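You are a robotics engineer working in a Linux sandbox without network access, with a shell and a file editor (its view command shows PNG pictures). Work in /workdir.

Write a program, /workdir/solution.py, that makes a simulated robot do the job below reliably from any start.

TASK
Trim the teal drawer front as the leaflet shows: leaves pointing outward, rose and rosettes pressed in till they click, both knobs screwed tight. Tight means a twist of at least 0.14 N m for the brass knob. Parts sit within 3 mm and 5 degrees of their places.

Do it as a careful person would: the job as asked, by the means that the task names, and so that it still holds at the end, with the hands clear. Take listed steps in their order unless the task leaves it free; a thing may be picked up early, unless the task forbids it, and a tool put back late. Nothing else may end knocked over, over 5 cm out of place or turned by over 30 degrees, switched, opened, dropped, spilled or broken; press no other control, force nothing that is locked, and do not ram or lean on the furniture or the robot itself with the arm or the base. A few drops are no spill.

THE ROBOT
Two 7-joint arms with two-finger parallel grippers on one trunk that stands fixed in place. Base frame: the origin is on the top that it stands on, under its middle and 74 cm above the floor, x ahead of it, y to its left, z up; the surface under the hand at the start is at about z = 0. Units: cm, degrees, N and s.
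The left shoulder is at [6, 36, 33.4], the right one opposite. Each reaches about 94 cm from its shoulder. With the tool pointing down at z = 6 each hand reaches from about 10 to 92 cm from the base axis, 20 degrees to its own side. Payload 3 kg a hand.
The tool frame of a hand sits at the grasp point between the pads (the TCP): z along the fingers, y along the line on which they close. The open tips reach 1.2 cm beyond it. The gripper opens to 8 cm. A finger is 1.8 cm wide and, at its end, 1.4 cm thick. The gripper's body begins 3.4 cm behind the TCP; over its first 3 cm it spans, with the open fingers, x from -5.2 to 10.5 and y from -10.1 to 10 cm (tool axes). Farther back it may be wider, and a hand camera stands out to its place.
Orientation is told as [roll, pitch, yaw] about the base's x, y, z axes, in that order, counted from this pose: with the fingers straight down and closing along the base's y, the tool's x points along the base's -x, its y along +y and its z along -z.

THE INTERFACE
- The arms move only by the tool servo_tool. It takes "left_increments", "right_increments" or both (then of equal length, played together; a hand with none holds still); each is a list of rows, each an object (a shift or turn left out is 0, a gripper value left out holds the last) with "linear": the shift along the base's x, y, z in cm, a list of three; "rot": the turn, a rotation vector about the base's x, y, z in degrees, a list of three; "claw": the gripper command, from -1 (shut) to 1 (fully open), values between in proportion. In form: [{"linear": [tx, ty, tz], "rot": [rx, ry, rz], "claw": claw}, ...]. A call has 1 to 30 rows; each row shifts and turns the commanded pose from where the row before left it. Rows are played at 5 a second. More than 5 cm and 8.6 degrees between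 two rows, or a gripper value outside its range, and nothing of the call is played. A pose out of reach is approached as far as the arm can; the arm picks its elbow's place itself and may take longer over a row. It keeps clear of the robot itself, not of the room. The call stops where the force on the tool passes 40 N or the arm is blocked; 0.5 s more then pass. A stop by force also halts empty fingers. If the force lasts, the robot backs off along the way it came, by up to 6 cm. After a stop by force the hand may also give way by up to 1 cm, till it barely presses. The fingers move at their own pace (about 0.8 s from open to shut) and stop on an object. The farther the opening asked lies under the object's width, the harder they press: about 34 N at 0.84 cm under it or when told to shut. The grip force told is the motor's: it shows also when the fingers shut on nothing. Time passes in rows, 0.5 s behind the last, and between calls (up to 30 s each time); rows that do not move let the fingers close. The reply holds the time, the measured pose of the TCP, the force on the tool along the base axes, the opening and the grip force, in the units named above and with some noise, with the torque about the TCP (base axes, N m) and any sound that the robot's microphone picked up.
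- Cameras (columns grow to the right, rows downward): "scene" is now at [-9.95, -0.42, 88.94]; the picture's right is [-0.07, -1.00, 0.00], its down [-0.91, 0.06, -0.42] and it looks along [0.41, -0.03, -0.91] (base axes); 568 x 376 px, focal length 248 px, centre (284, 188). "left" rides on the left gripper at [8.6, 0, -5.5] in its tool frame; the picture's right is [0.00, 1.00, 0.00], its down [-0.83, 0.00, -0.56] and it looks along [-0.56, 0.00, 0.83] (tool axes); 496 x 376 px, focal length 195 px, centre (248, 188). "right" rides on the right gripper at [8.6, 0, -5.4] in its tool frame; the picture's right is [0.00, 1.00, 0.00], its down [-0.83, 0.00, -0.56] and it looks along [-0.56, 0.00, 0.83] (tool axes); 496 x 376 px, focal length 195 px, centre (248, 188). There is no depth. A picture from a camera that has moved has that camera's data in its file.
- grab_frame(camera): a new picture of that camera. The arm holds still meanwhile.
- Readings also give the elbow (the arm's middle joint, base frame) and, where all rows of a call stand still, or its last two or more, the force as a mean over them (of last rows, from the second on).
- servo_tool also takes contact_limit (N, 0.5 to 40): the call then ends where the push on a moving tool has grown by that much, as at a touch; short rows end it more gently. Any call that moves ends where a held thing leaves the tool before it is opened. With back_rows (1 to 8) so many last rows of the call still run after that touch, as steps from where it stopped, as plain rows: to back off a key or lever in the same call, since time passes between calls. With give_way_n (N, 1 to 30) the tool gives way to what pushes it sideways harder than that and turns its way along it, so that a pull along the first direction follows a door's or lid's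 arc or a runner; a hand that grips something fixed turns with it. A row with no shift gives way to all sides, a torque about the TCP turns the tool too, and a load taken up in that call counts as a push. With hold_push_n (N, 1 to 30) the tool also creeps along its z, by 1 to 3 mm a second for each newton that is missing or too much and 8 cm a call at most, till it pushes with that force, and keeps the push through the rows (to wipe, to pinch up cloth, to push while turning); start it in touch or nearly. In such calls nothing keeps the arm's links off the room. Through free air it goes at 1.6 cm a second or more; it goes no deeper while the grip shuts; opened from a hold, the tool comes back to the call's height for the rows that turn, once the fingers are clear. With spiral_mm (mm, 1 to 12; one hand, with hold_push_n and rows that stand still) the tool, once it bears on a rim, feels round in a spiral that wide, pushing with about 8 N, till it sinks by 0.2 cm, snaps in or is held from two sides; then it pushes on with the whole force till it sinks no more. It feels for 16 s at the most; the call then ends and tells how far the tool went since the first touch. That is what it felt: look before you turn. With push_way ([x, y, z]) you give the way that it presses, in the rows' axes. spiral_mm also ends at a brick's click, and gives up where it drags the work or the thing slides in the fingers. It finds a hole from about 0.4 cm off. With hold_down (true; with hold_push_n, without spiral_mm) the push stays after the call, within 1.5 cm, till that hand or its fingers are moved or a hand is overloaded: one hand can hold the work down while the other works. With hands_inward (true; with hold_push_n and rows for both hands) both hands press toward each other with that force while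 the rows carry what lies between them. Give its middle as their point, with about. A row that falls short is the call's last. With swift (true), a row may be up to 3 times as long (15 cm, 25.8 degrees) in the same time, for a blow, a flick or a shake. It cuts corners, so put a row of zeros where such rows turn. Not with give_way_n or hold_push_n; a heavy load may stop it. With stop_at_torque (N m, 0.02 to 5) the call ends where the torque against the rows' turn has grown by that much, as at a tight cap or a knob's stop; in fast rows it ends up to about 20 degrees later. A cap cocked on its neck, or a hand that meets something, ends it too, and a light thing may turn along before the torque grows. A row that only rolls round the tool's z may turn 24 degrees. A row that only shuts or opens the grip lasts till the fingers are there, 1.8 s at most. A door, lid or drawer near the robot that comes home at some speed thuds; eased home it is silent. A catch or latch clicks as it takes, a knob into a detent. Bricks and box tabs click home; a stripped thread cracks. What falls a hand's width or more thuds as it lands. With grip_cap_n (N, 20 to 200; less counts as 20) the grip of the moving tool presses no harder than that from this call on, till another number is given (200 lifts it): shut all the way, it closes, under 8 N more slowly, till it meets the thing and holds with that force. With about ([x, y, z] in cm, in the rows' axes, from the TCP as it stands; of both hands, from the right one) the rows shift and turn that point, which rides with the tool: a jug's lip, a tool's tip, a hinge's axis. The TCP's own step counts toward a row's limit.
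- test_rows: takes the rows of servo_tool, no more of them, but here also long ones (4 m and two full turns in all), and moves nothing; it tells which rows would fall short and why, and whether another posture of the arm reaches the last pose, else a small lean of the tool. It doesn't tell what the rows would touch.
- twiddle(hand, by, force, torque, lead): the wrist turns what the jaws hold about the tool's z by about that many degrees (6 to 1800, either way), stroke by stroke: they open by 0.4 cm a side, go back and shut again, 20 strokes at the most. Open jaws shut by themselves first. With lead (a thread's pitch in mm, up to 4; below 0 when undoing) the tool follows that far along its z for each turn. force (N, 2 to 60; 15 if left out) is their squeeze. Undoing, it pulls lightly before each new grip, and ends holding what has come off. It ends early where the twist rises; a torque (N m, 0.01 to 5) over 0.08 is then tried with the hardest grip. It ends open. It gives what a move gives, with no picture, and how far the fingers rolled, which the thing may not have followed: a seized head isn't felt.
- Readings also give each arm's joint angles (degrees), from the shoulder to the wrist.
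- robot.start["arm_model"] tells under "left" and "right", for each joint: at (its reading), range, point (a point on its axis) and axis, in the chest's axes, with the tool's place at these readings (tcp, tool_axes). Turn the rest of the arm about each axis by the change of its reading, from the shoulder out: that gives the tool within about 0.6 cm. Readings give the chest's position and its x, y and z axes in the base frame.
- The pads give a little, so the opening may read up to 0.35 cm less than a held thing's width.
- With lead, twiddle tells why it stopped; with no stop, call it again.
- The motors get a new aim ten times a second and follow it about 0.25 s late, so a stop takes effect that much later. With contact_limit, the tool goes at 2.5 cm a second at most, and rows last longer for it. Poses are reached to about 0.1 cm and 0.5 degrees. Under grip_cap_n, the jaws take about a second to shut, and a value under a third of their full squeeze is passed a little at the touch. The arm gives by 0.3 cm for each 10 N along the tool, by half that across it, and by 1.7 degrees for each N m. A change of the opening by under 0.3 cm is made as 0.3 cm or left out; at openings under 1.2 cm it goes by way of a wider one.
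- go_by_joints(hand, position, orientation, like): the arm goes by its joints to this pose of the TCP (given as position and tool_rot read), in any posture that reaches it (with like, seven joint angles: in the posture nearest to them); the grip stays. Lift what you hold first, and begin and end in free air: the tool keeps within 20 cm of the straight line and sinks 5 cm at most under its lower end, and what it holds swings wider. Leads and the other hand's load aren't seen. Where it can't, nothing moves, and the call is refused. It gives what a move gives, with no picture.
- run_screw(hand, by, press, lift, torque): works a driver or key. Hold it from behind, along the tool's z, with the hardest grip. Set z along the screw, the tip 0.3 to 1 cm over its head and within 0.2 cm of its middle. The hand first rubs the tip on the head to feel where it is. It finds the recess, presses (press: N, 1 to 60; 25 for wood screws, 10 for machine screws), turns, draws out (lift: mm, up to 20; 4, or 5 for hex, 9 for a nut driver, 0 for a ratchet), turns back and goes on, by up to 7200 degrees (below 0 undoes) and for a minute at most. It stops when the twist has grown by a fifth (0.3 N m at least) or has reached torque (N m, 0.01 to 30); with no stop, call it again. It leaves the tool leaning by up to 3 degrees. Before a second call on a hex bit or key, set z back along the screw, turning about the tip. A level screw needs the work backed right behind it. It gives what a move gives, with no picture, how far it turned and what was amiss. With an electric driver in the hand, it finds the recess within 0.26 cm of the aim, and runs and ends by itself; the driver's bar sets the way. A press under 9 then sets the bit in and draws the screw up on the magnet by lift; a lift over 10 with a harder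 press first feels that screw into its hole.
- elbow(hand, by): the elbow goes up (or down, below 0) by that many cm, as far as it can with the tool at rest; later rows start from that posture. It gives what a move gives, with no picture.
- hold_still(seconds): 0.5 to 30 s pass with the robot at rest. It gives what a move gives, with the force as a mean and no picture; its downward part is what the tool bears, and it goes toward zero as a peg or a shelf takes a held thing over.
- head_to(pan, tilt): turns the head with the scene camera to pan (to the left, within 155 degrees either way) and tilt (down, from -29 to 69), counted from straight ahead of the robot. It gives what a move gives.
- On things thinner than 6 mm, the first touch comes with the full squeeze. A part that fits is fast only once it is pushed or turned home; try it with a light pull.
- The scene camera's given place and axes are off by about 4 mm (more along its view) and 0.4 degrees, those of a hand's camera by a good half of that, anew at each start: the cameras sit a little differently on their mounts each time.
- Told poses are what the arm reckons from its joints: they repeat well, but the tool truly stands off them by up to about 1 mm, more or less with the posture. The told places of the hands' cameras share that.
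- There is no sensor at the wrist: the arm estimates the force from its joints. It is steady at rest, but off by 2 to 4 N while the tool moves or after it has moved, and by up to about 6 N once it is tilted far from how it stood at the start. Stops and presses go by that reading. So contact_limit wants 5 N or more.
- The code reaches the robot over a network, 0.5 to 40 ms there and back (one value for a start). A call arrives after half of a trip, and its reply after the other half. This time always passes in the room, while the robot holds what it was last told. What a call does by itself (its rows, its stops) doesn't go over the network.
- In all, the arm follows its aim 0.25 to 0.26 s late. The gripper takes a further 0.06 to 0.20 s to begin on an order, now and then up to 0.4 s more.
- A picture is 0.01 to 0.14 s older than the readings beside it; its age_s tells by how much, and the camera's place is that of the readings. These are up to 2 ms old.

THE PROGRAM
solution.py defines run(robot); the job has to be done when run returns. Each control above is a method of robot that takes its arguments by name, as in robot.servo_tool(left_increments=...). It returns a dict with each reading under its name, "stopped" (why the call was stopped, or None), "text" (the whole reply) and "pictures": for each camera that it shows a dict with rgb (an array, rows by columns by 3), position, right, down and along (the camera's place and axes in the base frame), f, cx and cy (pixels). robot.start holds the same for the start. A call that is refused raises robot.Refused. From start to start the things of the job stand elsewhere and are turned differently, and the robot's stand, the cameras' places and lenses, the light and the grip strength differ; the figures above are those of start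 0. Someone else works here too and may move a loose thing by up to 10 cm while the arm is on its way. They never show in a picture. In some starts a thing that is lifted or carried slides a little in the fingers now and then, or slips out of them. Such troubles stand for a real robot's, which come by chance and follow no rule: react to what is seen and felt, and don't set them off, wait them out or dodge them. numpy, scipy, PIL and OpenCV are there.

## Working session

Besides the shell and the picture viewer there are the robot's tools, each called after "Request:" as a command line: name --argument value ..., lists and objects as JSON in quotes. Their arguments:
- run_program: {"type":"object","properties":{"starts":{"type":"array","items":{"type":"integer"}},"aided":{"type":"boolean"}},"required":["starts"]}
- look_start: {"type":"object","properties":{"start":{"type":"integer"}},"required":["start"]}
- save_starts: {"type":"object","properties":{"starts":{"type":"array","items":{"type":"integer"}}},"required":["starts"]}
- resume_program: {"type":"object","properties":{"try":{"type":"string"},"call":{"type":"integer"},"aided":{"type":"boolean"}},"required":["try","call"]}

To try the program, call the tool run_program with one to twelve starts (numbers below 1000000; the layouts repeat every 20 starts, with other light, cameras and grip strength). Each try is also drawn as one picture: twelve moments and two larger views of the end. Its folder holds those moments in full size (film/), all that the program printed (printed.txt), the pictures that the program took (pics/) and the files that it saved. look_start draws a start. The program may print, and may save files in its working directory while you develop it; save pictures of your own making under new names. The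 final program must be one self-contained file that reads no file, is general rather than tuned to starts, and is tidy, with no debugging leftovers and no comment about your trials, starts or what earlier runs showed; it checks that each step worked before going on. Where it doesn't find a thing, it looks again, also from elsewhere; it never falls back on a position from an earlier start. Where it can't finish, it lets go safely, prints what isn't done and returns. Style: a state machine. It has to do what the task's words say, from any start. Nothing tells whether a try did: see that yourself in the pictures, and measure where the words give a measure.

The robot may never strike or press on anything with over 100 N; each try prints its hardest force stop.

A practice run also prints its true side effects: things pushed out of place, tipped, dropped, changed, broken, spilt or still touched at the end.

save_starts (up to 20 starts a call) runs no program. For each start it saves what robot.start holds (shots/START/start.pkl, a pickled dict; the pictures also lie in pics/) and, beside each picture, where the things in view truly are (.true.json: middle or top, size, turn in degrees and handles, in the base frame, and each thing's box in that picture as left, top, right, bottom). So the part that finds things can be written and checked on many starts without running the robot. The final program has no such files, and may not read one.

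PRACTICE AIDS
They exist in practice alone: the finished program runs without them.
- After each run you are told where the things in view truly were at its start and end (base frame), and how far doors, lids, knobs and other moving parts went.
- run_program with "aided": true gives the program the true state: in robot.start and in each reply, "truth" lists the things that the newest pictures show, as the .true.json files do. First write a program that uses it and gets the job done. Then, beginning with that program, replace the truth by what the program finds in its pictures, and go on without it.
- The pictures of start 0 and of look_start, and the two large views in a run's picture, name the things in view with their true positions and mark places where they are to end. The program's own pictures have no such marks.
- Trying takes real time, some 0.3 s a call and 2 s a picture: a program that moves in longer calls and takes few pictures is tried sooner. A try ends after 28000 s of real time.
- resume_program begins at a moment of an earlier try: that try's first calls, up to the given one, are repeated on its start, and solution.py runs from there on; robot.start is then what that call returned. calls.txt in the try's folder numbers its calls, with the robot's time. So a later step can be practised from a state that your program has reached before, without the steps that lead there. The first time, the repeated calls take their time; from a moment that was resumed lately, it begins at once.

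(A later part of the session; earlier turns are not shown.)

```bash
cd /workdir && cat src/d_arm.py src/d2_plan.py
```

```text
# ---------------------------------------------------------------- moving

WORST_STRAIN = 12


class Link:
    """The robot, with its newest readings."""

    def __init__(self, robot):
        self.robot = robot
        self.reading = robot.start
        self.snaps = 0

    def call(self, control, **arguments):
        reply = getattr(self.robot, control)(**arguments)
        if 'left_position' in reply:
            self.reading = reply
        self.snaps += 'snap' in reply['text'].partition('heard')[2].split('\n')[0]
        return reply

    def picture(self, camera):
        return self.call('grab_frame', camera=camera)['pictures'][camera]


class Arm:
    """One arm with its gripper and hand camera."""

    LIFTS = ((0, 0), (0, -8), (-8, -8), (0, -16), (-8, -16), (-8, -28))

    def __init__(self, link, side, bench):
        self.link, self.side, self.bench = link, side, bench
        self.sign = 1 if side == 'left' else -1
        start = link.robot.start
        self.chain = Chain(start['arm_model'][side], np.array(start['chest position']), bench)
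        self.camera = self.pose.inverse() @ camera_pose(start['pictures'][side])
        self.rest = Pose(np.array([34.0, 42 * self.sign, 52]), TOOL_DOWN)
        self.rest_posture = self.chain.stations(self.rest, self.rest)[0][1]
        self.mount = np.zeros(6)
        self.load = np.empty((0, 3))

    def read(self, name):
        return np.array(self.link.reading[f'{self.side}_{name}'], float)

    @property
    def pose(self):
        turn = Rot.from_euler('xyz', self.read('tool_rot'), degrees=True)
        return Pose(self.read('position'), turn.as_matrix() @ TOOL_DOWN)

    @property
    def posture(self):
        return self.read('joint angles')

    def near(self, goal, distance, angle):
        return np.linalg.norm(goal.p - self.pose.p) < distance and np.linalg.norm(self.pose.turn_to(goal)) < angle

    def look(self):
        return View(self.link.picture(self.side), self.mount)

    def facing(self, spot, turn, distance):
        """The tool pose with this turn whose camera has a spot, that far away, in the clear part of its picture."""
        return Pose(spot - turn @ self.camera(distance * unit(np.array([0, -0.3, 1]))), turn)

    def order(self, control, may_stop=False, **arguments):
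        """Makes a call that moves the arm, and returns its reply."""
        reply = self.link.call(control, **arguments)
        if len(self.load) and (self.read('finger_gap') < 0.5 or 'left the tool' in (reply['stopped'] or '')):
            self.load = self.load[:0]
            raise Trouble(f'the part slipped out of the {self.side} hand')
        if reply['stopped'] and not may_stop:
            raise Trouble(f"the {self.side} arm was stopped: {reply['stopped']}")
        return reply

    def servo(self, rows, **options):
        for first in range(0, len(rows), 30):
            reply = self.order('servo_tool', **{f'{self.side}_increments': rows[first:first + 30]}, **options)
            if reply['stopped']:
                break
        return reply

    def move(self, goal, stride=1.0, share=1.0, **options):
        """Straight toward goal, by stride cm a row."""
        shift, turn = share * (goal.p - self.pose.p), share * self.pose.turn_to(goal)
        count = int(max(np.linalg.norm(shift) / stride, np.linalg.norm(turn) / 6)) + 1
        return self.servo([{'linear': floats(shift / count), 'rot': floats(turn / count)}] * count, **options)

    def settle(self, goal, stride=1.0):
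        """Straight to goal through free air, and then corrected for what the arm leaves over."""
        self.move(goal, stride)
        for _ in range(2):
            if not self.near(goal, 0.07, 0.45):
                self.move(goal, share=0.5)
        if not self.near(goal, 0.4, 2):
            raise Trouble(f'the {self.side} arm falls short of {np.round(goal.p)}')

    def touch(self, goal, stride=0.1, force=6):
        """Slowly toward goal; tells whether something stopped the tool."""
        return bool(self.move(goal, stride, contact_limit=force, may_stop=True)['stopped'])

    def press(self, force, rows=3, **options):
        return self.servo([{}] * rows, hold_push_n=force, push_way=[0, 0, -1], may_stop=True, **options)['text']

    def jaws(self, opening):
        """Sets the gripper's opening, and returns the one that it reaches."""
        if opening:
            self.load = self.load[:0]
        self.servo([{'claw': float(np.clip(opening / 4 - 1, -1, 1))}], may_stop=True)
        return float(self.read('finger_gap'))

    def hazard(self, way):
        """By how much a joint path comes nearer than its ends to the things on the bench or to the robot itself."""
        path = np.vstack([np.linspace(a, b, int(np.abs(b - a).max() / 8) + 2) for a, b in zip(way, way[1:])])
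        corners = np.array([self.chain.forward(q)[0](np.vstack([HAND_CORNERS, self.load])) for q in path])
        margins = (corners[..., 2].min(1) - self.bench.front.p[2] - CARRY_HEIGHT,
                   self.bench.gap(corners).min(1) - 3,
                   np.array([self.chain.clearance(q) for q in path]) - 2)
        return sum(max(0, min(0, m[0], m[-1]) - 0.3 - m.min()) for m in margins)

    def routes(self, stations):
        """Joint paths to the given postures, straight or arched upward, the best first."""
        here, found = self.posture, []
        for strain, there in stations:
            for rank, (shoulder, elbow) in enumerate(self.LIFTS):
                lift, lead = np.array([0, shoulder, 0, elbow, 0, 0, 0]), 0.15 * (there - here)
                way = [here, here + lift + lead, there + lift - lead, there] if rank else [here, there]
                cost = strain + 5 * self.hazard(way) + np.abs(there - here).max() / 200 + 0.1 * rank
                found.append((cost, way))
        return [way for _, way in sorted(found, key=lambda route: route[0])]

    def hop(self, there, goal=None):
        """By the joints to a posture, in halves where the tool would swing wide or the move is refused."""
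        here = self.posture
        halfway, span = (here + there) / 2, np.abs(there - here).max()
        goal = goal or self.chain.forward(there)[0]
        if np.linalg.norm(self.chain.forward(halfway)[0].p - (self.pose.p + goal.p) / 2) < 8:
            angles = Rot.from_matrix(goal.R @ TOOL_DOWN).as_euler('xyz', degrees=True)
            try:
                self.order('go_by_joints', hand=self.side, position=floats(goal.p), orientation=floats(angles),
                           like=floats(there))
                return True
            except self.link.robot.Refused:
                if span < 8:
                    return False
        return self.hop(halfway) and np.abs(self.posture - halfway).max() < 0.45 * span and self.hop(there, goal)

    def porch(self, pose):
        """The pose moved away from the other arm's column, near which joint moves are refused."""
        outward = (pose.p - self.chain.shoulder * [1, -1, 1]) * [1, 1, 0]
        return pose.shifted(unit(outward) * max(0, 29 - np.linalg.norm(outward)))

    def glide(self, hover, work, strain):
        """Straight to hover, if that way is free and ends in a posture not much worse than the best one."""
        path = self.chain.follow(self.posture, hover)
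        onward = path and self.chain.follow(path[-1], work)
        if not onward or self.hazard(path) or self.chain.effort(path + onward) > strain + 3:
            return False
        self.move(hover, 2.5, may_stop=True)
        return self.near(hover, 0.5, 3) and bool(self.chain.follow(self.posture, work))

    def travel(self, hover, work):
        """Through free air above the things to hover, in a posture that leads straight on to work."""
        stations = [station for station in self.chain.stations(hover, work) if station[0] < WORST_STRAIN]
        if not stations:
            raise Trouble(f'the {self.side} arm does not reach {np.round(work.p)}')
        if len(self.load) and self.glide(hover, work, stations[0][0]):
            return
        if not self.near(self.porch(self.pose), 1, 1):
            self.move(self.porch(self.pose), 2.5)
        ways_in = [(strain, self.chain.follow(q, self.porch(hover))) for strain, q in stations]
        goal = self.porch(hover) if all(path for _, path in ways_in) else hover
        stations = stations if goal is hover else [(strain, path[-1]) for strain, path in ways_in]
        for choice in range(3):
            way = self.routes(stations)[choice]
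            if all(self.hop(q) for q in way[1:-1]) and self.hop(way[-1], goal):
                if not self.near(hover, 0.5, 3):
                    self.move(hover, 2.5)
                return
            if self.glide(hover, work, stations[0][0]):
                return
        raise Trouble(f'the {self.side} arm finds no way to {np.round(hover.p)}')

    def park(self):
        if not self.near(self.rest, 3, 10):
            self.travel(self.rest, self.rest)


# ---------------------------------------------------------------- planning

JAW_ROOM = 1.3
HAND_BODY = boxes((-1.9, 1.9, -10.1, 10.1, -7, -3.4), (-2.6, 2.6, -10.1, 10.1, -11.5, -7),
                  (-5.3, -2, -1.7, 1.7, -8.1, -4.4), (7.5, 10.6, -1.2, 1.2, -8, -5.2), (2, 8, -0.6, 0.6, -9.8, -7),
                  (-4.6, 4.6, -9.3, 4.6, -20, -11))
PAD_SPOTS = np.array([(x, 0, z) for x in (0, 0.5, -0.5) for z in (0.2, 0.55, 0.9, 1.05, 1.2)])
PAD_COSTS = 0.4 * PAD_SPOTS[:, 2] + 0.5 * np.abs(PAD_SPOTS[:, 0]) + 3 * np.maximum(PAD_SPOTS[:, 2] - 0.9, 0)
MEETING_PLACE = np.array([40.0, 0, 22])


def hand_boxes(width):
    """The room that the hand needs to close on something this wide, in the tool's frame and with margins."""
    inner, opened = width / 2 + 0.3, (width + JAW_ROOM) / 2
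    finger = boxes((-1.15, 1.15, inner, opened + 1.65, -0.8, FINGERTIP + 0.14),
                   (-1.35, 1.35, inner + 0.3, opened + 3, -3.4, -0.6))
    return np.vstack([finger, np.sort(finger * [1, -1, 1], axis=1), HAND_BODY + [[-0.6], [0.6]]])


def lattice(corners):
    """Points that fill boxes, closely along the boxes' short sides."""
    return np.vstack([list(product(*[np.linspace(a, b, int((b - a) / 2) + 3) for a, b in box.T])) for box in corners])


def ranked(options, limit=25):
    """(cost, result) of the options, cheapest first.

    An option is a generator that yields the terms of its cost, the quick ones first, and returns its result.
    """
    heap = [(0.0, 0, number, option) for number, option in enumerate(options)]
    while heap:
        cost, depth, number, option = heapq.heappop(heap)
        try:
            cost += next(option)
        except StopIteration as end:
            yield cost, end.value
        else:
            if cost < limit:
                heapq.heappush(heap, (cost, depth - 1, number, option))


@dataclass
class Hold:
    """How an arm holds a part: the tool's pose in the part's frame, and the width between the jaws."""
    arm: Arm
    grip: Pose
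    width: float

    def load(self, kind):
        return self.grip.inverse()(kind.corners)

    def hover(self, kind, pose):
        return self.arm.bench.above(pose @ self.grip, self.load(kind))


@dataclass
class Plan:
    """How a part gets from its start to a berth, maybe handed over to a second hold at a meeting pose."""
    part: Part
    start: Pose
    hold: Hold
    berth: Pose = None
    second: Hold = None
    meeting: Pose = None


class Planner:
    """Chooses arms, holds and berths among the parts on the bench, and shuns the tool poses that have failed."""

    def __init__(self, arms, bench):
        self.arms, self.bench = arms, bench
        self.failures = []
        self.hands, self.known = {}, {}

    def hand(self, width):
        if width not in self.hands:
            self.hands[width] = hand_boxes(width), lattice(hand_boxes(width))
        return self.hands[width]

    def holds(self, kind, pose, arms, leans):
        """(cost, hold, the part's pose once the jaws have squared it) for a part that lies so."""
        for (middle, line, width), side in product(kind.pinches(), (1, -1)):
            x, y, z = pose.R @ line * side
            yaw, roll = np.degrees([np.arctan2(-x, y), np.arcsin(np.clip(z, -1, 1))])
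            excess = roll - np.clip(roll, -12, 12)
            squared = turned(-excess * spin(yaw)[:, 0]) @ pose.R
            start = Pose(pose(middle) - squared @ middle, squared)
            for lean, arm in product(leans, arms) if abs(excess) < 35 else ():
                cost = 0.05 * (abs(lean) + abs(roll)) + (excess / 10) ** 2 + 0.4 * abs(middle[0]) + (line[0] == 1)
                yield cost, Hold(arm, Pose(middle, pose.R.T @ tool_frame(yaw, lean, roll)), width), start

    def crowding(self, part, pose, hold):
        """By how much the hand comes too near the bench or the parts, for each spot of the pads on the part."""
        tool = pose @ hold.grip
        corners, filling = self.hand(hold.width)
        clutter = [other.pose(other.kind.shell) for other in self.bench.parts if other is not part]
        clutter = tool.inverse()(np.vstack(clutter + [pose(part.kind.shell)]))
        clutter = clutter[np.linalg.norm(clutter, axis=1) < 14]
        clutter = clutter[box_gaps(clutter, corners).min(1) < 1.3]
        filling = filling[self.bench.gap(tool(filling)) < 1.3]
        gaps = (box_gaps(clutter + PAD_SPOTS[:, None], corners).min((1, 2), initial=0),
                self.bench.gap(tool(filling - PAD_SPOTS[:, None])).min(1, initial=0))
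        return -np.minimum(*gaps)

    def fitted(self, part, hold, *poses):
        """(cost, hold) with the best spot of the pads on the part, for a hand that has to fit at these poses."""
        costs = PAD_COSTS + 15 * sum(self.crowding(part, pose, hold) for pose in poses)
        return costs.min(), Hold(hold.arm, hold.grip.shifted(-hold.grip.R @ PAD_SPOTS[costs.argmin()]), hold.width)

    def station(self, arm, hover, work):
        """(cost, posture) of the best posture at hover that leads on to work."""
        key = arm.side, *np.round(np.r_[work.p / 0.7, 20 * work.R.ravel()])
            strain, posture = next(iter(arm.chain.stations(hover, work)), (np.inf, None))
            self.known[key] = max(0, strain - 1.3) if strain < WORST_STRAIN else np.inf, posture
        failed = sum(arm is other and np.linalg.norm(work.p - tool.p) < 1.5 and np.linalg.norm(work.turn_to(tool)) < 20
                     for other, tool in self.failures)
        return self.known[key][0] + 3 * failed, self.known[key][1]

    def standing(self, kind, hold, pose):
        return self.station(hold.arm, hold.hover(kind, pose), pose @ hold.grip)

    def carrying(self, cost, part, start, hold, berth):
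        yield cost + 0.05 * np.degrees(np.arccos(np.clip(-(berth @ hold.grip).R[2, 2], -1, 1)))
        cost, hold = self.fitted(part, hold, start, berth)
        yield cost
        yield self.standing(part.kind, hold, berth)[0]
        cost, posture = self.standing(part.kind, hold, start)
        yield cost
        path = hold.arm.chain.follow(posture, hold.hover(part.kind, berth), berth @ hold.grip)
        yield np.clip(hold.arm.chain.effort(path) - cost - 2.5, 0, 1.5)
        return Plan(part, start, hold, berth)

    def direct(self, parts, berths, arms, leans):
        """(cost, plan) for one arm to take one of the parts to one of the berths, best first."""
        return ranked(self.carrying(cost, part, start, hold, berth) for part in parts
                      for cost, hold, start in self.holds(part.kind, part.pose, arms, leans) for berth in berths)

    def picking(self, cost, part, start, hold):
        yield cost
        cost, hold = self.fitted(part, hold, start)
        yield cost
        yield self.standing(part.kind, hold, start)[0]
        return Plan(part, start, hold)

    def clash(self, first, second):
        """By how much two hands on one part get in each other's way, also while one of them comes or goes."""
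        worst = 0
        for a, b in ((first, second), (second, first)):
            for back in (0, 1.5, 3):
                gaps = box_gaps((a.grip.inverse() @ b.grip.backed(back))(self.hand(b.width)[1]), self.hand(a.width)[0])
                worst = max(worst, -gaps.min())
        return worst

    def meeting(self, first, second, roll):
        """The option of meeting with the hands side by side and the part turned by roll about the line between them."""
        a, b = first.grip.R, second.grip.R
        across = unit(a[:, 2] - b[:, 2])
        down = a[:, 2] + b[:, 2] - 0.2 * a[:, 0]
        down = unit(down - (down @ across) * across)
        way = np.array([0, -first.arm.sign, 0])
        turn = turned([0, roll, 0]) @ np.array([way, -UP, np.cross(way, -UP)]).T @ [across, down, np.cross(across, down)]
        pose = Pose(MEETING_PLACE, turn)
        yield abs(roll) / 90
        for hold in (first, second):
            yield self.station(hold.arm, (pose @ hold.grip).backed(7), pose @ hold.grip)[0]
        return pose

    def receiving(self, cost, plan, hold, berth):
        yield cost
        cost, hold = self.fitted(plan.part, hold, berth)
        yield cost
        yield 20 * self.clash(plan.hold, hold)
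        yield self.standing(plan.part.kind, hold, berth)[0]
        meetings = ranked(self.meeting(plan.hold, hold, roll) for roll in (0, 30, -30, 70, -70, 120, -120, 180))
        cost, meeting = next(meetings, (np.inf, None))
        yield cost
        return Plan(plan.part, plan.start, plan.hold, berth, hold, meeting)

    def relayed(self, part, berths, leans):
        """(cost, plan) for one arm to pick a part up as it lies, and the other to take it over and set it upright."""
        holds = self.holds(part.kind, part.pose, self.arms, leans)
        for first_cost, plan in islice(ranked(self.picking(cost, part, start, hold) for cost, hold, start in holds), 16):
            other = [arm for arm in self.arms if arm is not plan.hold.arm]
            options = (self.receiving(cost, plan, hold, berth) for berth in berths
                       for cost, hold, _ in self.holds(part.kind, berth, other, (0, 15, -15)))
            for cost, plan in islice(ranked(options, 10), 1):
                yield first_cost + cost, plan
```

```bash
cd /workdir && cat src/e_job.py
```

```text
# ---------------------------------------------------------------- the job

KNOB_TORQUE = 0.2
TROUBLES_PER_STEP = 7
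UPRIGHT_LEANS = (0, 8, -8, 15, -15, 25, -25)
LYING_LEANS = (0, 10, -10, 20, -20, 28, -30, -37, -44)


class Job:
    """The state machine. Each state is a method that returns the next state, or None at the end."""

    def __init__(self, robot):
        self.link = Link(robot)
        self.bench = Bench()
        self.arms = [Arm(self.link, side, self.bench) for side in HANDS]
        self.planner = Planner(self.arms, self.bench)
        self.todo = [Part(kind, Pose.upright((x, y, 0), yaw)) for kind, x, y, yaw in LEAFLET]
        self.left_out = []
        self.vacant = []
        self.plan = self.clue = None
        self.ready = self.to_seat = False
        self.troubles = self.snaps_before = 0

    def run(self):
        state = self.locate
        while state:
            try:
                state = state()
            except (Trouble, self.link.robot.Refused) as trouble:
                print(f'{state.__name__}: {trouble}')
                self.troubles += 1
                state = self.recover

    # ---- helpers

    def other(self, arm):
        return self.arms[arm is self.arms[0]]

    def mind(self, arm):
        """Makes this the working arm, with the other one as an obstacle where it now stands."""
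        self.arm, other = arm, self.other(arm)
        arm.chain.obstacles = [MAST] + other.chain.limbs(other.posture)

    def park(self, arm):
        self.mind(arm)
        arm.park()

    def travel(self, arm, hover, work=None):
        self.park(self.other(arm))
        self.mind(arm)
        arm.travel(hover, work or hover.raised(-1))

    def plan_alone(self):
        """Lets each arm count on the other one being parked."""
        for arm in self.arms:
            arm.chain.obstacles = [MAST] + self.other(arm).chain.limbs(self.other(arm).rest_posture)

    def track(self, view, near):
        self.bench.front = track_front(view, self.bench.front, near) or self.bench.front

    def look_round(self, spot):
        """Close views of a spot from all the sides that the arm best placed for it can reach."""
        self.plan_alone()
        tours = []
        for arm in self.arms:
            stops = []
            for yaw in (-135, -45, 45, 135):
                tools = (arm.facing(spot, tool_frame(yaw + off, lean), 13)
                         for lean, off in product((22, 8, -10), (0, 25, -25)))
                tools = (max(tool, self.bench.above(tool, arm.load), key=lambda pose: pose.p[2]) for tool in tools)
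                stops += islice((tool for tool in tools if self.bench.gap(tool(HAND_CORNERS)).min() > 2
                                 and self.planner.station(arm, tool, tool.raised(-1))[0] < 4), 1)
            tours.append((sum(2 + tool.R[2, 0] for tool in stops), arm, stops))
        _, arm, stops = max(tours, key=lambda tour: tour[0])
        arm.jaws(8)
        views = []
        for tool in stops:
            self.travel(arm, tool)
            views.append(arm.look())
        return views

    @property
    def berth(self):
        """Where the part in hand is to stand; a seat goes with the front, which has some play."""
        if not self.to_seat:
            return self.plan.berth
        seat = self.bench.front @ self.todo[0].pose
        return seat @ Pose.upright((0, 0, 0), 180 * (abs(wrap(seat.yaw - self.plan.berth.yaw)) > 90))

    # ---- getting ready

    def locate(self):
        """Finds the front in the head camera's picture, with the arms out of the way."""
        self.plan_alone()
        for arm in self.arms:
            arm.move(arm.rest, 3)
        for pan, tilt in ((0, 65), (0, 55), (20, 65), (-20, 65)):
            self.link.call('head_to', pan=pan, tilt=tilt)
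            front = find_front(View(self.link.picture('scene')))
            if front:
                self.bench.front = front
                self.planner.known.clear()
                return self.calibrate
        raise Trouble('the drawer front is not in view')

    def calibrate(self):
        """Learns how each hand camera sits, from the front's holes and a touch on its face."""
        for arm in self.arms:
            pictures = []
            for place, yaw in (((4, 0, 14), 0), ((0, -2 * arm.sign, 11), -90 * arm.sign), ((-3, 0, 12), 180)):
                self.travel(arm, self.bench.front @ Pose(np.array(place, float), tool_frame(yaw)))
                pictures.append(arm.look().picture)
            _, self.bench.front = calibrate(pictures, self.bench.front)
            face = self.bench.front @ Pose(np.array([3, 0, FINGERTIP]), tool_frame(180))
            arm.jaws(2)
            arm.move(face.raised(1.2), 1.5)
            if not arm.touch(face.raised(-1.2)):
                raise Trouble('the fingers did not meet the front')
            level = arm.pose.p[2] - FINGERTIP
            arm.move(face.raised(7))
            arm.mount, self.bench.front = calibrate(pictures, self.bench.front, level)
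            arm.jaws(8)
            self.survey(arm)
        self.ready = True
        return self.choose

    def survey(self, arm):
        """Notes the parts that stand in the tray on this arm's side."""
        front = self.bench.front
        for x, y, z in ((6, 31, 15), (8, 28, 13), (5, 34, 17)):
            self.travel(arm, front @ Pose(np.array([x, y * arm.sign, z], float), tool_frame(0, -25)))
            for part in find_parts(arm.look(), front((2, 31 * arm.sign, -TRAY_DEPTH))):
                if all(other.distance(part.pose.p)[0] > 0.3 for other in self.bench.loose):
                    self.bench.loose.append(Part(part.kind, Pose(part.pose.p, front.R)) if part.kind.round else part)
            stocked = [part for part in self.bench.loose if (front.inverse()(part.pose.p)[1] > 0) == (arm.sign > 0)]
            if len(stocked) >= sum(part.kind.round == stocked[0].kind.round for part in self.todo if stocked) > 0:
                return

    # ---- one part

    def choose(self):
        """Plans the leaflet's next step."""
        self.plan = None
        if not self.todo:
            return self.finish
        if not self.ready:
            return self.locate if self.troubles < TROUBLES_PER_STEP else self.finish
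        if self.troubles >= TROUBLES_PER_STEP:
            self.left_out.append(self.todo.pop(0))
            self.troubles = 0
            return self.choose
        kind, seat = self.todo[0].kind, self.bench.front @ self.todo[0].pose
        parts = [part for part in self.bench.loose if part.kind is kind]
        if len(parts) < sum(part.kind is kind for part in self.todo):
            return self.search
        seats = [seat @ Pose.upright((0, 0, 0), turn) for turn in ((0, 180) if kind in (LONG, SHORT) else (0,))]
        far_arms = [arm for arm in self.arms if arm.sign * self.todo[0].pose.p[1] < 0]
        self.plan_alone()
        for _, self.plan in self.planner.direct(parts, seats, far_arms if kind is KNOB else self.arms, UPRIGHT_LEANS):
            self.to_seat = True
            return self.approach
        self.troubles += TROUBLES_PER_STEP
        raise Trouble(f'no hand can take the {kind.name} to its place')

    def approach(self):
        """Goes above the part, and makes sure of its place."""
        plan, hold, kind = self.plan, self.plan.hold, self.plan.part.kind
        self.clue = plan.start.p
        hold.arm.jaws(hold.width + JAW_ROOM)
        self.travel(hold.arm, hold.hover(kind, plan.start), plan.start @ hold.grip)
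        if self.to_seat:
            view = hold.arm.look()
            freedoms = (0, 1) if kind.round else (0, 1, 5) if kind is LEAF else (1, 5)
            pose, share = fit_outline(view, kind, plan.start, contrast(view, kind, False), freedoms, 0.6)
            note('HOVER', (pose.p - plan.start.p).round(2), round(pose.yaw, 1), round(share, 2))
            if share < 0.35:
                raise Trouble(f'the {kind.name} is not where it was')
            plan.start = pose
        return self.grasp

    def grasp(self):
        plan, hold, kind, arm = self.plan, self.plan.hold, self.plan.part.kind, self.arm
        tool = plan.start @ hold.grip
        arm.settle(tool.raised(plan.start(kind.corners)[:, 2].max() - tool.p[2] + FINGERTIP + 0.8))
        if arm.touch(tool, 0.4, 10) and arm.pose.p[2] > tool.p[2] + 0.35:
            raise Trouble(f'the fingers met something above the {kind.name}')
        if not arm.near(tool, 0.12, 0.7):
            arm.touch(arm.pose.toward(tool, 0.5), 0.4, 10)
        self.close_on(hold, plan.start)
        return self.lift

    def close_on(self, hold, pose):
        """Shuts the jaws on the part, and notes how it then sits between them."""
        gap = hold.arm.jaws(0)
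        if not -0.6 < gap - hold.width < 0.25:
            raise Trouble(f'the fingers missed the {self.plan.part.kind.name}')
        off = (hold.arm.pose.p - (pose @ hold.grip).p) @ hold.arm.pose.R * [1, 0, 1]
        hold.grip = hold.grip.shifted(hold.grip.R @ off)
        hold.arm.load = hold.load(self.plan.part.kind)

    def lift(self):
        """Draws the part up. The holes that it leaves in the tray tell exactly where its pins are."""
        plan, hold, kind, arm = self.plan, self.plan.hold, self.plan.part.kind, self.arm
        arm.move(arm.pose.raised(1.2), 0.3)
        hover = hold.hover(kind, plan.start)
        arm.move(hover)
        if not self.to_seat:
            return self.hand_over if plan.second else self.carry
        if kind in (LONG, SHORT):
            arm.move(hover.shifted(2.2 * hover.R[:, 1]))
        holes = find_holes(arm.look(), plan.start.p, kind.length / 2 + 1.5, False)
        offsets = (holes[:, None] - plan.start(kind.pin_roots)).reshape(-1, 3)
        offsets = offsets[np.linalg.norm(offsets, axis=1) < 0.75]
        note('HOLES', offsets.round(2).tolist())
        if len(offsets):
            along = hold.grip.R[:, 0] * [1, 1, 0]
            hold.grip = hold.grip.shifted(-unit(along) * (offsets.mean(0) @ plan.start.R @ unit(along)))
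            plan.part.pose = plan.start.shifted(offsets.mean(0))
        return self.carry

    def hand_over(self):
        """Passes a part that was picked up askew to the other hand, which takes it the right way up."""
        plan, giver, taker = self.plan, self.plan.hold.arm, self.plan.second.arm
        given, taken = plan.meeting @ plan.hold.grip, plan.meeting @ plan.second.grip
        self.travel(giver, given, given.backed(7))
        giver.settle(given)
        taker.jaws(plan.second.width + JAW_ROOM + 0.4)
        self.mind(taker)
        taker.travel(taken.backed(12), taken)
        taker.settle(taken.backed(3.5), 2)
        if taker.touch(taken, 0.4, 10) and not taker.near(taken, 0.4, 3):
            raise Trouble('the hands met before the part was between the fingers')
        self.close_on(plan.second, plan.meeting)
        giver.jaws(plan.hold.width + JAW_ROOM + 0.4)
        plan.hold, plan.second = plan.second, None
        giver.move(given.backed(3), 0.5)
        giver.move(given.backed(12), 2)
        return self.carry

    def carry(self):
        """Brings the part above its berth, and looks at the holes there."""
        hold, kind = self.plan.hold, self.plan.part.kind
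        hover = hold.hover(kind, self.berth)
        aside = 2.2 * hover.R[:, 1] * (self.to_seat and kind in (LONG, SHORT))
        self.travel(hold.arm, hover.shifted(aside), self.berth @ hold.grip)
        if self.to_seat:
            self.track(hold.arm.look(), self.berth.p)
            hold.arm.move(hold.hover(kind, self.berth))
        return self.insert

    def insert(self):
        """Lowers the pins into their holes, and feels for the holes where they bear beside them."""
        kind, arm = self.plan.part.kind, self.arm
        goal = self.berth @ self.plan.hold.grip
        lowest = 0.62 if kind is KNOB and self.to_seat else 0.13 if kind.fixing == 'click' and self.to_seat else 0
        self.snaps_before = self.link.snaps
        for spiral in (4, 7):
            arm.settle(goal.raised(kind.pin_length + 0.55))
            arm.touch(goal.raised(-0.3))
            landed = arm.pose.p[2] - goal.p[2]
            note('INSERT', (arm.pose.p - goal.p).round(2))
            if landed > lowest + 0.12:
                arm.press(10, spiral_mm=spiral)
                note('SPIRAL', (arm.pose.p - goal.p).round(2))
            height = arm.pose.p[2] - goal.p[2]
            if height < max(lowest + 0.12, kind.pin_length - 0.2, landed - 0.2):
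                return self.fasten if self.to_seat else self.release
        if self.to_seat and kind.fixing != 'set':
            return self.fasten
        raise Trouble(f'the pins of the {kind.name} do not find their holes')

    def fasten(self):
        """Presses a rose or rosette in till it clicks, and screws a knob tight."""
        kind, arm = self.plan.part.kind, self.arm
        if kind.fixing == 'click' and self.link.snaps == self.snaps_before:
            arm.press(28, 10)
        if kind.fixing != 'screw':
            return self.release
        arm.load = arm.load[:0]
        for _ in range(5):
            reply = self.link.call('twiddle', hand=arm.side, by=1800, lead=1.0, torque=KNOB_TORQUE)
            if 'torque asked' in reply['text']:
                return self.release
            if 'blocked' in reply['text'] or 'hold nothing' in reply['text']:
                break
        raise Trouble('the knob does not come tight')

    def release(self):
        arm, kind = self.arm, self.plan.part.kind
        arm.jaws(self.plan.hold.width + 1.0)
        arm.move(arm.pose.raised(1.5), 0.5)
        arm.move(arm.pose.raised(CARRY_HEIGHT - 0.7))
        self.clue = self.berth.p
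        return self.inspect

    def inspect(self):
        """Looks whether the part stands in its berth, and feels whether it is all the way down."""
        plan, kind, arm = self.plan, self.plan.part.kind, self.arm
        view = arm.look()
        if self.to_seat:
            self.track(view, self.berth.p)
        pose, share = fit_standing(view, kind, self.berth, contrast(view, kind, self.to_seat))
        off = (self.berth.inverse() @ pose)
        note('CHECK', off.p.round(2), round(off.yaw, 1), round(share, 2), truth(kind, pose.p))
        if share < 0.3 or abs(off.yaw) > 5 or np.linalg.norm(off.p * [kind.round, 1, 0]) > 0.5:
            raise Trouble(f'the {kind.name} does not stand in its place')
        proud = self.feel(self.berth(kind.height * UP), kind.fixing == 'click' and self.to_seat)
        note('FEEL', round(proud, 2))
        if abs(proud) > 0.25:
            raise Trouble(f'the top of the {kind.name} is {proud:.1f} cm off')
        self.bench.loose.remove(plan.part)
        if self.to_seat:
            self.bench.seated.append(self.todo.pop(0))
            self.vacant.append(plan.part)
            self.troubles = 0
        else:
            self.bench.loose.append(Part(kind, self.berth))
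        return self.choose

    def feel(self, top, to_click):
        """Pushes the shut fingertips down on a point, and tells how far above it they bear."""
        arm = self.arm
        turn = arm.pose.R
        tool = Pose(top - turn @ [0.9 * np.clip(-7 * turn[2, 0], -1, 1), 0, FINGERTIP], turn)
        arm.jaws(0)
        arm.move(tool.raised(1.1), 1.5)
        arm.touch(tool.raised(-0.6))
        if arm.pose.p[2] > tool.p[2] + 0.15 or to_click and self.link.snaps == self.snaps_before:
            arm.press(28 if to_click else 15, 8)
            arm.move(arm.pose.raised(0.6), 0.3)
            arm.touch(tool.raised(-0.6))
        proud = arm.pose.p[2] - tool.p[2]
        arm.move(self.bench.above(tool, arm.load).raised(1), 1.5)
        return proud

    # ---- when something went wrong

    def recover(self):
        """Puts down what the hands hold and gets them clear; the part that was in work then counts as lost."""
        plan, self.plan = self.plan, None
        if plan:
            self.planner.failures.append((self.arm, self.arm.pose))
            self.bench.loose.remove(plan.part)
        return self.finish

    def search(self):
        return self.finish

    def finish(self):
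        for arm in self.arms:
            self.park(arm)
        for part in self.left_out + self.todo:
            print(f'Not done: the {part.kind.name} at {part.pose.p[0]:g}, {part.pose.p[1]:g} cm from the middle of the front.')


def run(robot):
    Job(robot).run()
```

```bash
cd /workdir && cat dev/lib.py dev/data.py dev/dbg.py dev/drops.py dev/mk.sh dev/mkx.sh dev/col2.py dev/show.py; ls runs | tail -30; nproc; free -g
```

```text
import pickle,glob,time,sys,os
for _f in ('a_head','a2_parts','b_kin','c_vision','c2_parts','c3_lying','d_arm','d2_plan'):
    if os.path.exists(f'/workdir/src/{_f}.py'): exec(compile(open(f'/workdir/src/{_f}.py').read(),f'/workdir/src/{_f}.py','exec'))
def PK(f): return pickle.load(open(f,'rb'))
def PIC(f): return list(PK(f)['pictures'].values())[0]
SLOTS={LEAF:[(9.6,28.5),(9.6,23.5)],LONG:[(2.5,38.5),(2.5,33.5)],SHORT:[(-1.5,28.5),(-1.5,23.5)],ROSE:[(2,-31)],ROSETTE:[(-5.5,-24),(-5.5,-31),(-5.5,-38),(2,-24)],KNOB:[(9.5,-24),(9.5,-31)]}
def overlay(v,kind,pose,size=300,margin=1.25):
    pts,px,n=outline(v,kind,pose); c=(px.max(0)+px.min(0))/2; r=max(np.ptp(px,axis=0).max()/2*margin+4,20); s=size/2/r
    M=np.array([[-s,0,size/2+s*c[0]],[0,-s,size/2+s*c[1]]])
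    im=cv2.warpAffine(np.clip((v.picture['rgb'][...,::-1]/255.)**.75*255,0,255).astype(np.uint8),M,(size,size),flags=cv2.INTER_CUBIC)
    for p in px@M[:,:2].T+M[:,2]: cv2.circle(im,(int(p[0]+.5),int(p[1]+.5)),1,(0,0,255),-1)
    return im
def sheet(ims,cols,out='v/a.png'):
    ims=list(ims)
    while len(ims)%cols: ims.append(ims[0]*0)
    cv2.imwrite(out,np.vstack([np.hstack(ims[i:i+cols]) for i in range(0,len(ims),cols)]))
KINDS=CAST_KINDS+(KNOB,)
class _R:
    def __init__(s,n): s.start=PK(f'/workdir/shots/{n}/start.pkl')
def rig(n=0,xy=(26,-2.5)):
    b=Bench(); b.front=Pose.upright((*xy,3.3),0); l=Link(_R(n)); A=[Arm(l,s,b) for s in HANDS]
    for a,o in (A,A[::-1]): a.chain.obstacles=[MAST]+o.chain.limbs(o.rest_posture)
    return b,A
def lean_of(R): return round(float(np.degrees(np.arcsin(-R[2,0]))))
exec(open('/workdir/dev/lib.py').read())
KN={k.name:k for k in KINDS}
def unpack(p):
    v=View(p[0]); v.camera=Pose(*p[1]); return v
def records(pattern='runs/019_start*'):
    out=[]
    for d in sorted(glob.glob('/workdir/'+pattern)):
        D=PK(d+'/data.pkl')
        for i,r in enumerate(D):
            if r['what']=='drop': r['id']=d[-2:]+'.%d'%i; r['ref']=D[0]['views']; out.append(r)
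    return out
def bench_of(r):
    b=Bench(); b.front=Pose(*r['front']); b.loose=[Part(KN[n],Pose(p,R)) for n,p,R in r['parts']]; return b
def crop(v,c,r,size=200,draw=None):
    px=v.project(np.array(c,float)); s=size/2/(r*v.focal/np.linalg.norm(v.camera.p-c))
    M=np.array([[-s,0,size/2+s*px[0]],[0,-s,size/2+s*px[1]]])
    im=cv2.warpAffine(v.picture['rgb'][...,::-1],M,(size,size),flags=cv2.INTER_CUBIC)
    if draw is not None:
        for pts,col in draw:
            for p in pts@M[:,:2].T+M[:,2]: cv2.circle(im,(int(p[0]+.5),int(p[1]+.5)),0,col,-1)
    return im
def strip(r,size=190,draw=None,text=''):
    k=KN[r['kind']]; ims=[]
    for i in range(4):
        if i<len(r['views']):
            v=unpack(r['views'][i]); ims.append(crop(v,r['target']['centre'],k.length/2+1.6,size,draw and draw(v)))
        else: ims.append(np.zeros((size,size,3),np.uint8))
    cv2.putText(ims[0],r['id']+' t%d '%r['target']['tilt']+text,(3,14),0,.45,(0,0,255),1)
    return np.hstack(ims)


# ---- development hooks
import pickle, time
_call = Link.call
LOG = open('log.txt', 'w')
def note(*a):
    print(*a, file=LOG, flush=True)
TAG = ['start']; COUNT = [0, 0]; TRUTH = [None]
def _logged(self, control, **k):
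    try:
        r = _call(self, control, **k)
    except self.robot.Refused as e:
        note('   REFUSED', control, e, np.round(k.get('position', 0), 1), np.round(k.get('like', 0))); raise
    COUNT[1] += 1
    if control == 'grab_frame':
        COUNT[0] += 1; name = 'p%03d_%s' % (COUNT[0], TAG[0]); TRUTH[0] = r.get('truth')
        pickle.dump(dict(r, last={a: b for a, b in self.reading.items() if a != 'pictures'}), open(name + '.pkl', 'wb')); note(COUNT[1], '  picture', name)
    else:
        h = k.get('hand') or ('left' if 'left_increments' in k else 'right')
        extra = ' | '.join(l for l in r['text'].split('\n') if not l.startswith(('left', 'right', 'chest', 'head', 'clock')))
        extra = extra.replace("the force on the tool changed by as much as was asked; the commanded pose now lies on the row's line, as far along as the tool got", 'TOUCH')
        note(COUNT[1], '%6.1f' % r['clock'], control[:5], h[0], *r[h + '_position'], '|', *r[h + '_tool_rot'], 'F', *r[h + '_contact_force'], 'g', r[h + '_finger_gap'], r[h + '_finger_force'],
             [round(a) for a in r[h + '_joint angles']] if control == 'go_by_joints' else '', {a: b for a, b in k.items() if a not in ('hand', 'position', 'orientation', 'like') and 'increments' not in a} or '', extra)
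    return r
Link.call = _logged
DATA = []
def truth(kind, near):
    T = [t for t in TRUTH[0] or [] if kind.name.split()[0] in t['name'] and (kind.name != 'rose' or 'rosette' not in t['name'])]
    if not T: return ''
    t = min(T, key=lambda t: np.linalg.norm(np.array(t['centre']) - near))
    return 'TRUTH', t['centre'], t['yaw'], t['tilt'], t['foot_top_z']
_run = run
def run(robot):
    try: _run(robot)
    finally: pickle.dump(DATA, open('data.pkl', 'wb'))
def _traced(name):
    f = getattr(Job, name)
    def g(self):
        if name == 'approach':
            p = self.plan; TAG[0] = p.part.kind.name.split()[0] + str(len(self.bench.seated))
            note('PLAN', TAG[0], p.hold.arm.side, p.start.p.round(2), p.hold.grip.p.round(2), 'yaw', round(wrap((p.start @ p.hold.grip).yaw + 180)), 'lean', round(np.degrees(np.arcsin(-(p.start @ p.hold.grip).R[2, 0]))), 'second', p.second and p.second.grip.p.round(2), 'berth', p.berth.p.round(1), 'cpu', round(time.process_time()))
        try: return f(self)
        except Exception as e:
            note('TROUBLE', name, TAG[0], repr(e)); raise
    g.__name__ = name
    setattr(Job, name, g)
for _n in ('locate', 'calibrate', 'choose', 'approach', 'grasp', 'lift', 'hand_over', 'carry', 'insert', 'fasten', 'release', 'inspect', 'recover', 'search', 'examine', 'review', 'finish'):
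    if hasattr(Job, _n): _traced(_n)


def _rest_views(job):
    for arm in job.arms: job.park(arm); arm.jaws(8)
    v = [View(job.link.picture('scene'))]; tr = list(TRUTH[0] or [])
    for arm in job.arms:
        v.append(arm.look()); tr += TRUTH[0] or []
    return v, tr
def _pack(v): return (v.picture, (v.camera.p, v.camera.R))
def run(robot):
    job = Job(robot); rng = np.random.default_rng(int(abs(robot.start['pictures']['scene']['position'][0]) * 1e4))
    state = job.locate
    while state != job.choose: state = state()
    v, tr = _rest_views(job); DATA.append(dict(what='reference', views=[_pack(x) for x in v], truth=tr))
    known = []
    try:
      while job.todo:
        job.troubles = 0; n = len(job.todo)
        kind = job.todo[0].kind
        drop = rng.random() < (0.6 if kind is ROSETTE else 0.8)
        job.arm = job.arms[0]
        try:
            state = job.choose()
            if state != job.approach: job.todo.pop(0); continue
            while state != (job.carry if drop or kind is KNOB else job.choose): state = state()
            if not (drop or kind is KNOB): continue
            arm, hold = job.arm, job.plan.hold
            a, b = arm.pose, hold.hover(kind, job.berth)
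            for _ in range(30):
                share = rng.uniform(0.08, 1)
                at = a.toward(b, share).shifted([rng.normal() * 5 + 2, rng.normal() * 3, 0])
                if rng.random() < 0.2: at = a.shifted([rng.uniform(-3, 14), rng.normal() * 8, 0])
                if all(np.linalg.norm((at.p - k)[:2]) > 9 for k in known) and arm.chain.effort(arm.chain.follow(arm.posture, at)) < 10: break
            lead = unit(b.p - a.p) * rng.choice([0, 1.2, 2.5])
            arm.move(at.shifted(-lead), 2.5); arm.load = arm.load[:0]
            arm.servo([{'linear': floats(lead), 'claw': 1.0}, {'linear': floats(lead)}], may_stop=True)
        except Trouble as e:
            note('DEV', e); arm = job.arm; arm.jaws(6); arm.load = arm.load[:0]
            arm.move(arm.pose.raised(max(0.1, 10 - arm.pose.p[2])), may_stop=True)
        if job.plan and job.plan.part in job.bench.loose: job.bench.loose.remove(job.plan.part)
        if len(job.todo) == n: job.todo.pop(0)
        at = arm.pose.p
        try:
            v, tr = _rest_views(job)
            name = kind.name.split()[0]
            T = [t for t in tr if name in t['name'] and (name != 'rose' or 'rosette' not in t['name'])]
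            T = [t for t in T if all(np.linalg.norm(np.array(t['centre']) - k) > 1.0 for k in known) and all(p.kind is not kind or np.linalg.norm((p.pose.p - t['centre'])[:2]) > 0.8 for p in job.bench.parts)]
            rec = dict(what='drop', kind=kind.name, rest=[_pack(x) for x in v], truth=tr, at=at, front=(job.bench.front.p, job.bench.front.R), parts=[(p.kind.name, p.pose.p, p.pose.R) for p in job.bench.parts], target=T[0] if T else None, views=[])
            DATA.append(rec); note('DROPPED', kind.name, at.round(1), T[:1])
            if T:
                known.append(np.array(T[0]['centre']))
                rec['spot'] = known[-1] + [rng.normal() * 0.5, rng.normal() * 0.5, 0]
                rec['views'] = [_pack(x) for x in job.look_round(rec['spot'])]
        except Trouble as e:
            note('DEV2', e)
    finally:
        pickle.dump(DATA, open('data.pkl', 'wb'))
cd /workdir; cat src/a_head.py src/a2_parts.py src/b_kin.py src/c_vision.py src/c2_parts.py $(ls src/c3*.py 2>/dev/null) src/d_arm.py src/d2_plan.py src/e_job.py > solution.py
[ "$1" = clean ] || cat dev/dbg.py $2 >> solution.py
python3 -c "import ast;ast.parse(open('/workdir/solution.py').read())"
cd /workdir; cat src/a_head.py src/a2_parts.py src/b_kin.py src/c_vision.py src/c2_parts.py $(ls src/c3*.py 2>/dev/null) src/d_arm.py src/d2_plan.py src/e_job.py dev/dbg.py "$@" > solution.py
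python3 -c "import ast;ast.parse(open('/workdir/solution.py').read())"
exec(open('/workdir/dev/data.py').read())
R=records(); ims=[]
for run in sorted({r['id'][:2] for r in R}):
  for side in (0,):
    im=np.full((300,380,3),255,np.uint8)
    for g in np.arange(-.4,1.7,.2): cv2.line(im,(int((g+.3)*200),0),(int((g+.3)*200),300),(200,200,200) if abs(g)>.01 else (0,0,0))
    for g in np.arange(-.6,.9,.2): cv2.line(im,(0,int(170-g*200)),(380,int(170-g*200)),(200,200,200) if abs(g)>.01 else (0,0,0))
    rng=np.random.default_rng(0)
    for r in R:
        if r['id'][:2]!=run or not r['target']: continue
        b=bench_of(r); c=np.array(r['target']['centre'])
        for p in r['views']:
            v=unpack(p); rgb=cv2.GaussianBlur(v.rgb,(0,0),1); w,g,y=tints(rgb)
            def put(P,col):
                px=v.project(P).round().astype(int); px=px[(px[:,0]>3)&(px[:,0]<490)&(px[:,1]>3)&(px[:,1]<230)]
                for a,bb in px: cv2.circle(im,(int((w[bb,a]+.3)*200),int(170-g[bb,a]*200)),1,col,-1)
            P=c+np.c_[rng.uniform(-14,14,(150,2)),np.zeros(150)]; P[:,2]=b.level(P)
            ok=np.ones(len(P),bool)
            for d in ((2,0,0),(-2,0,0),(0,2,0),(0,-2,0)): ok&=b.level(P+d)==P[:,2]
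            for q in [t['centre'] for t in r['truth'] if t['size'][0]<17]: ok&=np.linalg.norm((P-q)[:,:2],axis=1)>4
            loc=b.front.inverse()(P); ok&=(loc[:,0]<22)&(loc[:,0]>-15)
            for lev,col in ((-3.3,(255,0,0)),(-1.8,(0,60,130)),(-.6,(0,190,255)),(0,(0,160,0))): put(P[ok&(abs(loc[:,2]-lev)<.05)][:25],col)
            put(c+rng.normal(size=(14,3))*.15+[0,0,.2],(255,0,255) if r['kind']=='knob' else (0,0,255))
    cv2.putText(im,run,(300,20),0,.6,(0,0,0)); ims.append(im)
sheet(ims,4)
import sys,pickle,cv2,numpy as np,glob,os
# show.py out.png scale cols rot files...
out,sc,cols,rot=sys.argv[1],float(sys.argv[2]),int(sys.argv[3]),int(sys.argv[4])
ims=[]
for f in sys.argv[5:]:
    if f.endswith('.pkl'):
        o=pickle.load(open(f,'rb')); im=list(o['pictures'].values())[0]['rgb'][...,::-1]
    else: im=cv2.imread(f)
    if rot: im=im[::-1,::-1]
    im=cv2.resize(np.ascontiguousarray(im),None,fx=sc,fy=sc,interpolation=cv2.INTER_CUBIC)
    cv2.putText(im,os.path.basename(f)[:-4],(5,16),0,.55,(0,0,255),1)
    ims.append(im)
H=max(i.shape[0] for i in ims);W=max(i.shape[1] for i in ims)
ims=[np.pad(i,((0,H-i.shape[0]),(0,W-i.shape[1]),(0,0))) for i in ims]
while len(ims)%cols: ims.append(ims[0]*0)
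cv2.imwrite(out,np.vstack([np.hstack(ims[i:i+cols]) for i in range(0,len(ims),cols)]))
012_start8
013_start0
013_start7
014_start20
014_start21
014_start22
014_start23
014_start24
014_start25
014_start26
014_start27
014_start28
014_start29
014_start30
014_start31
015_start7
016_start7
017_start7
018_start1
018_start2
018_start3
018_start4
019_start20
019_start21
019_start22
019_start23
019_start24
019_start25
019_start26
019_start27
2
               total        used        free      shared  buff/cache   available
Mem:               3           0           2           0           0           3
Swap:              0           0           0
```

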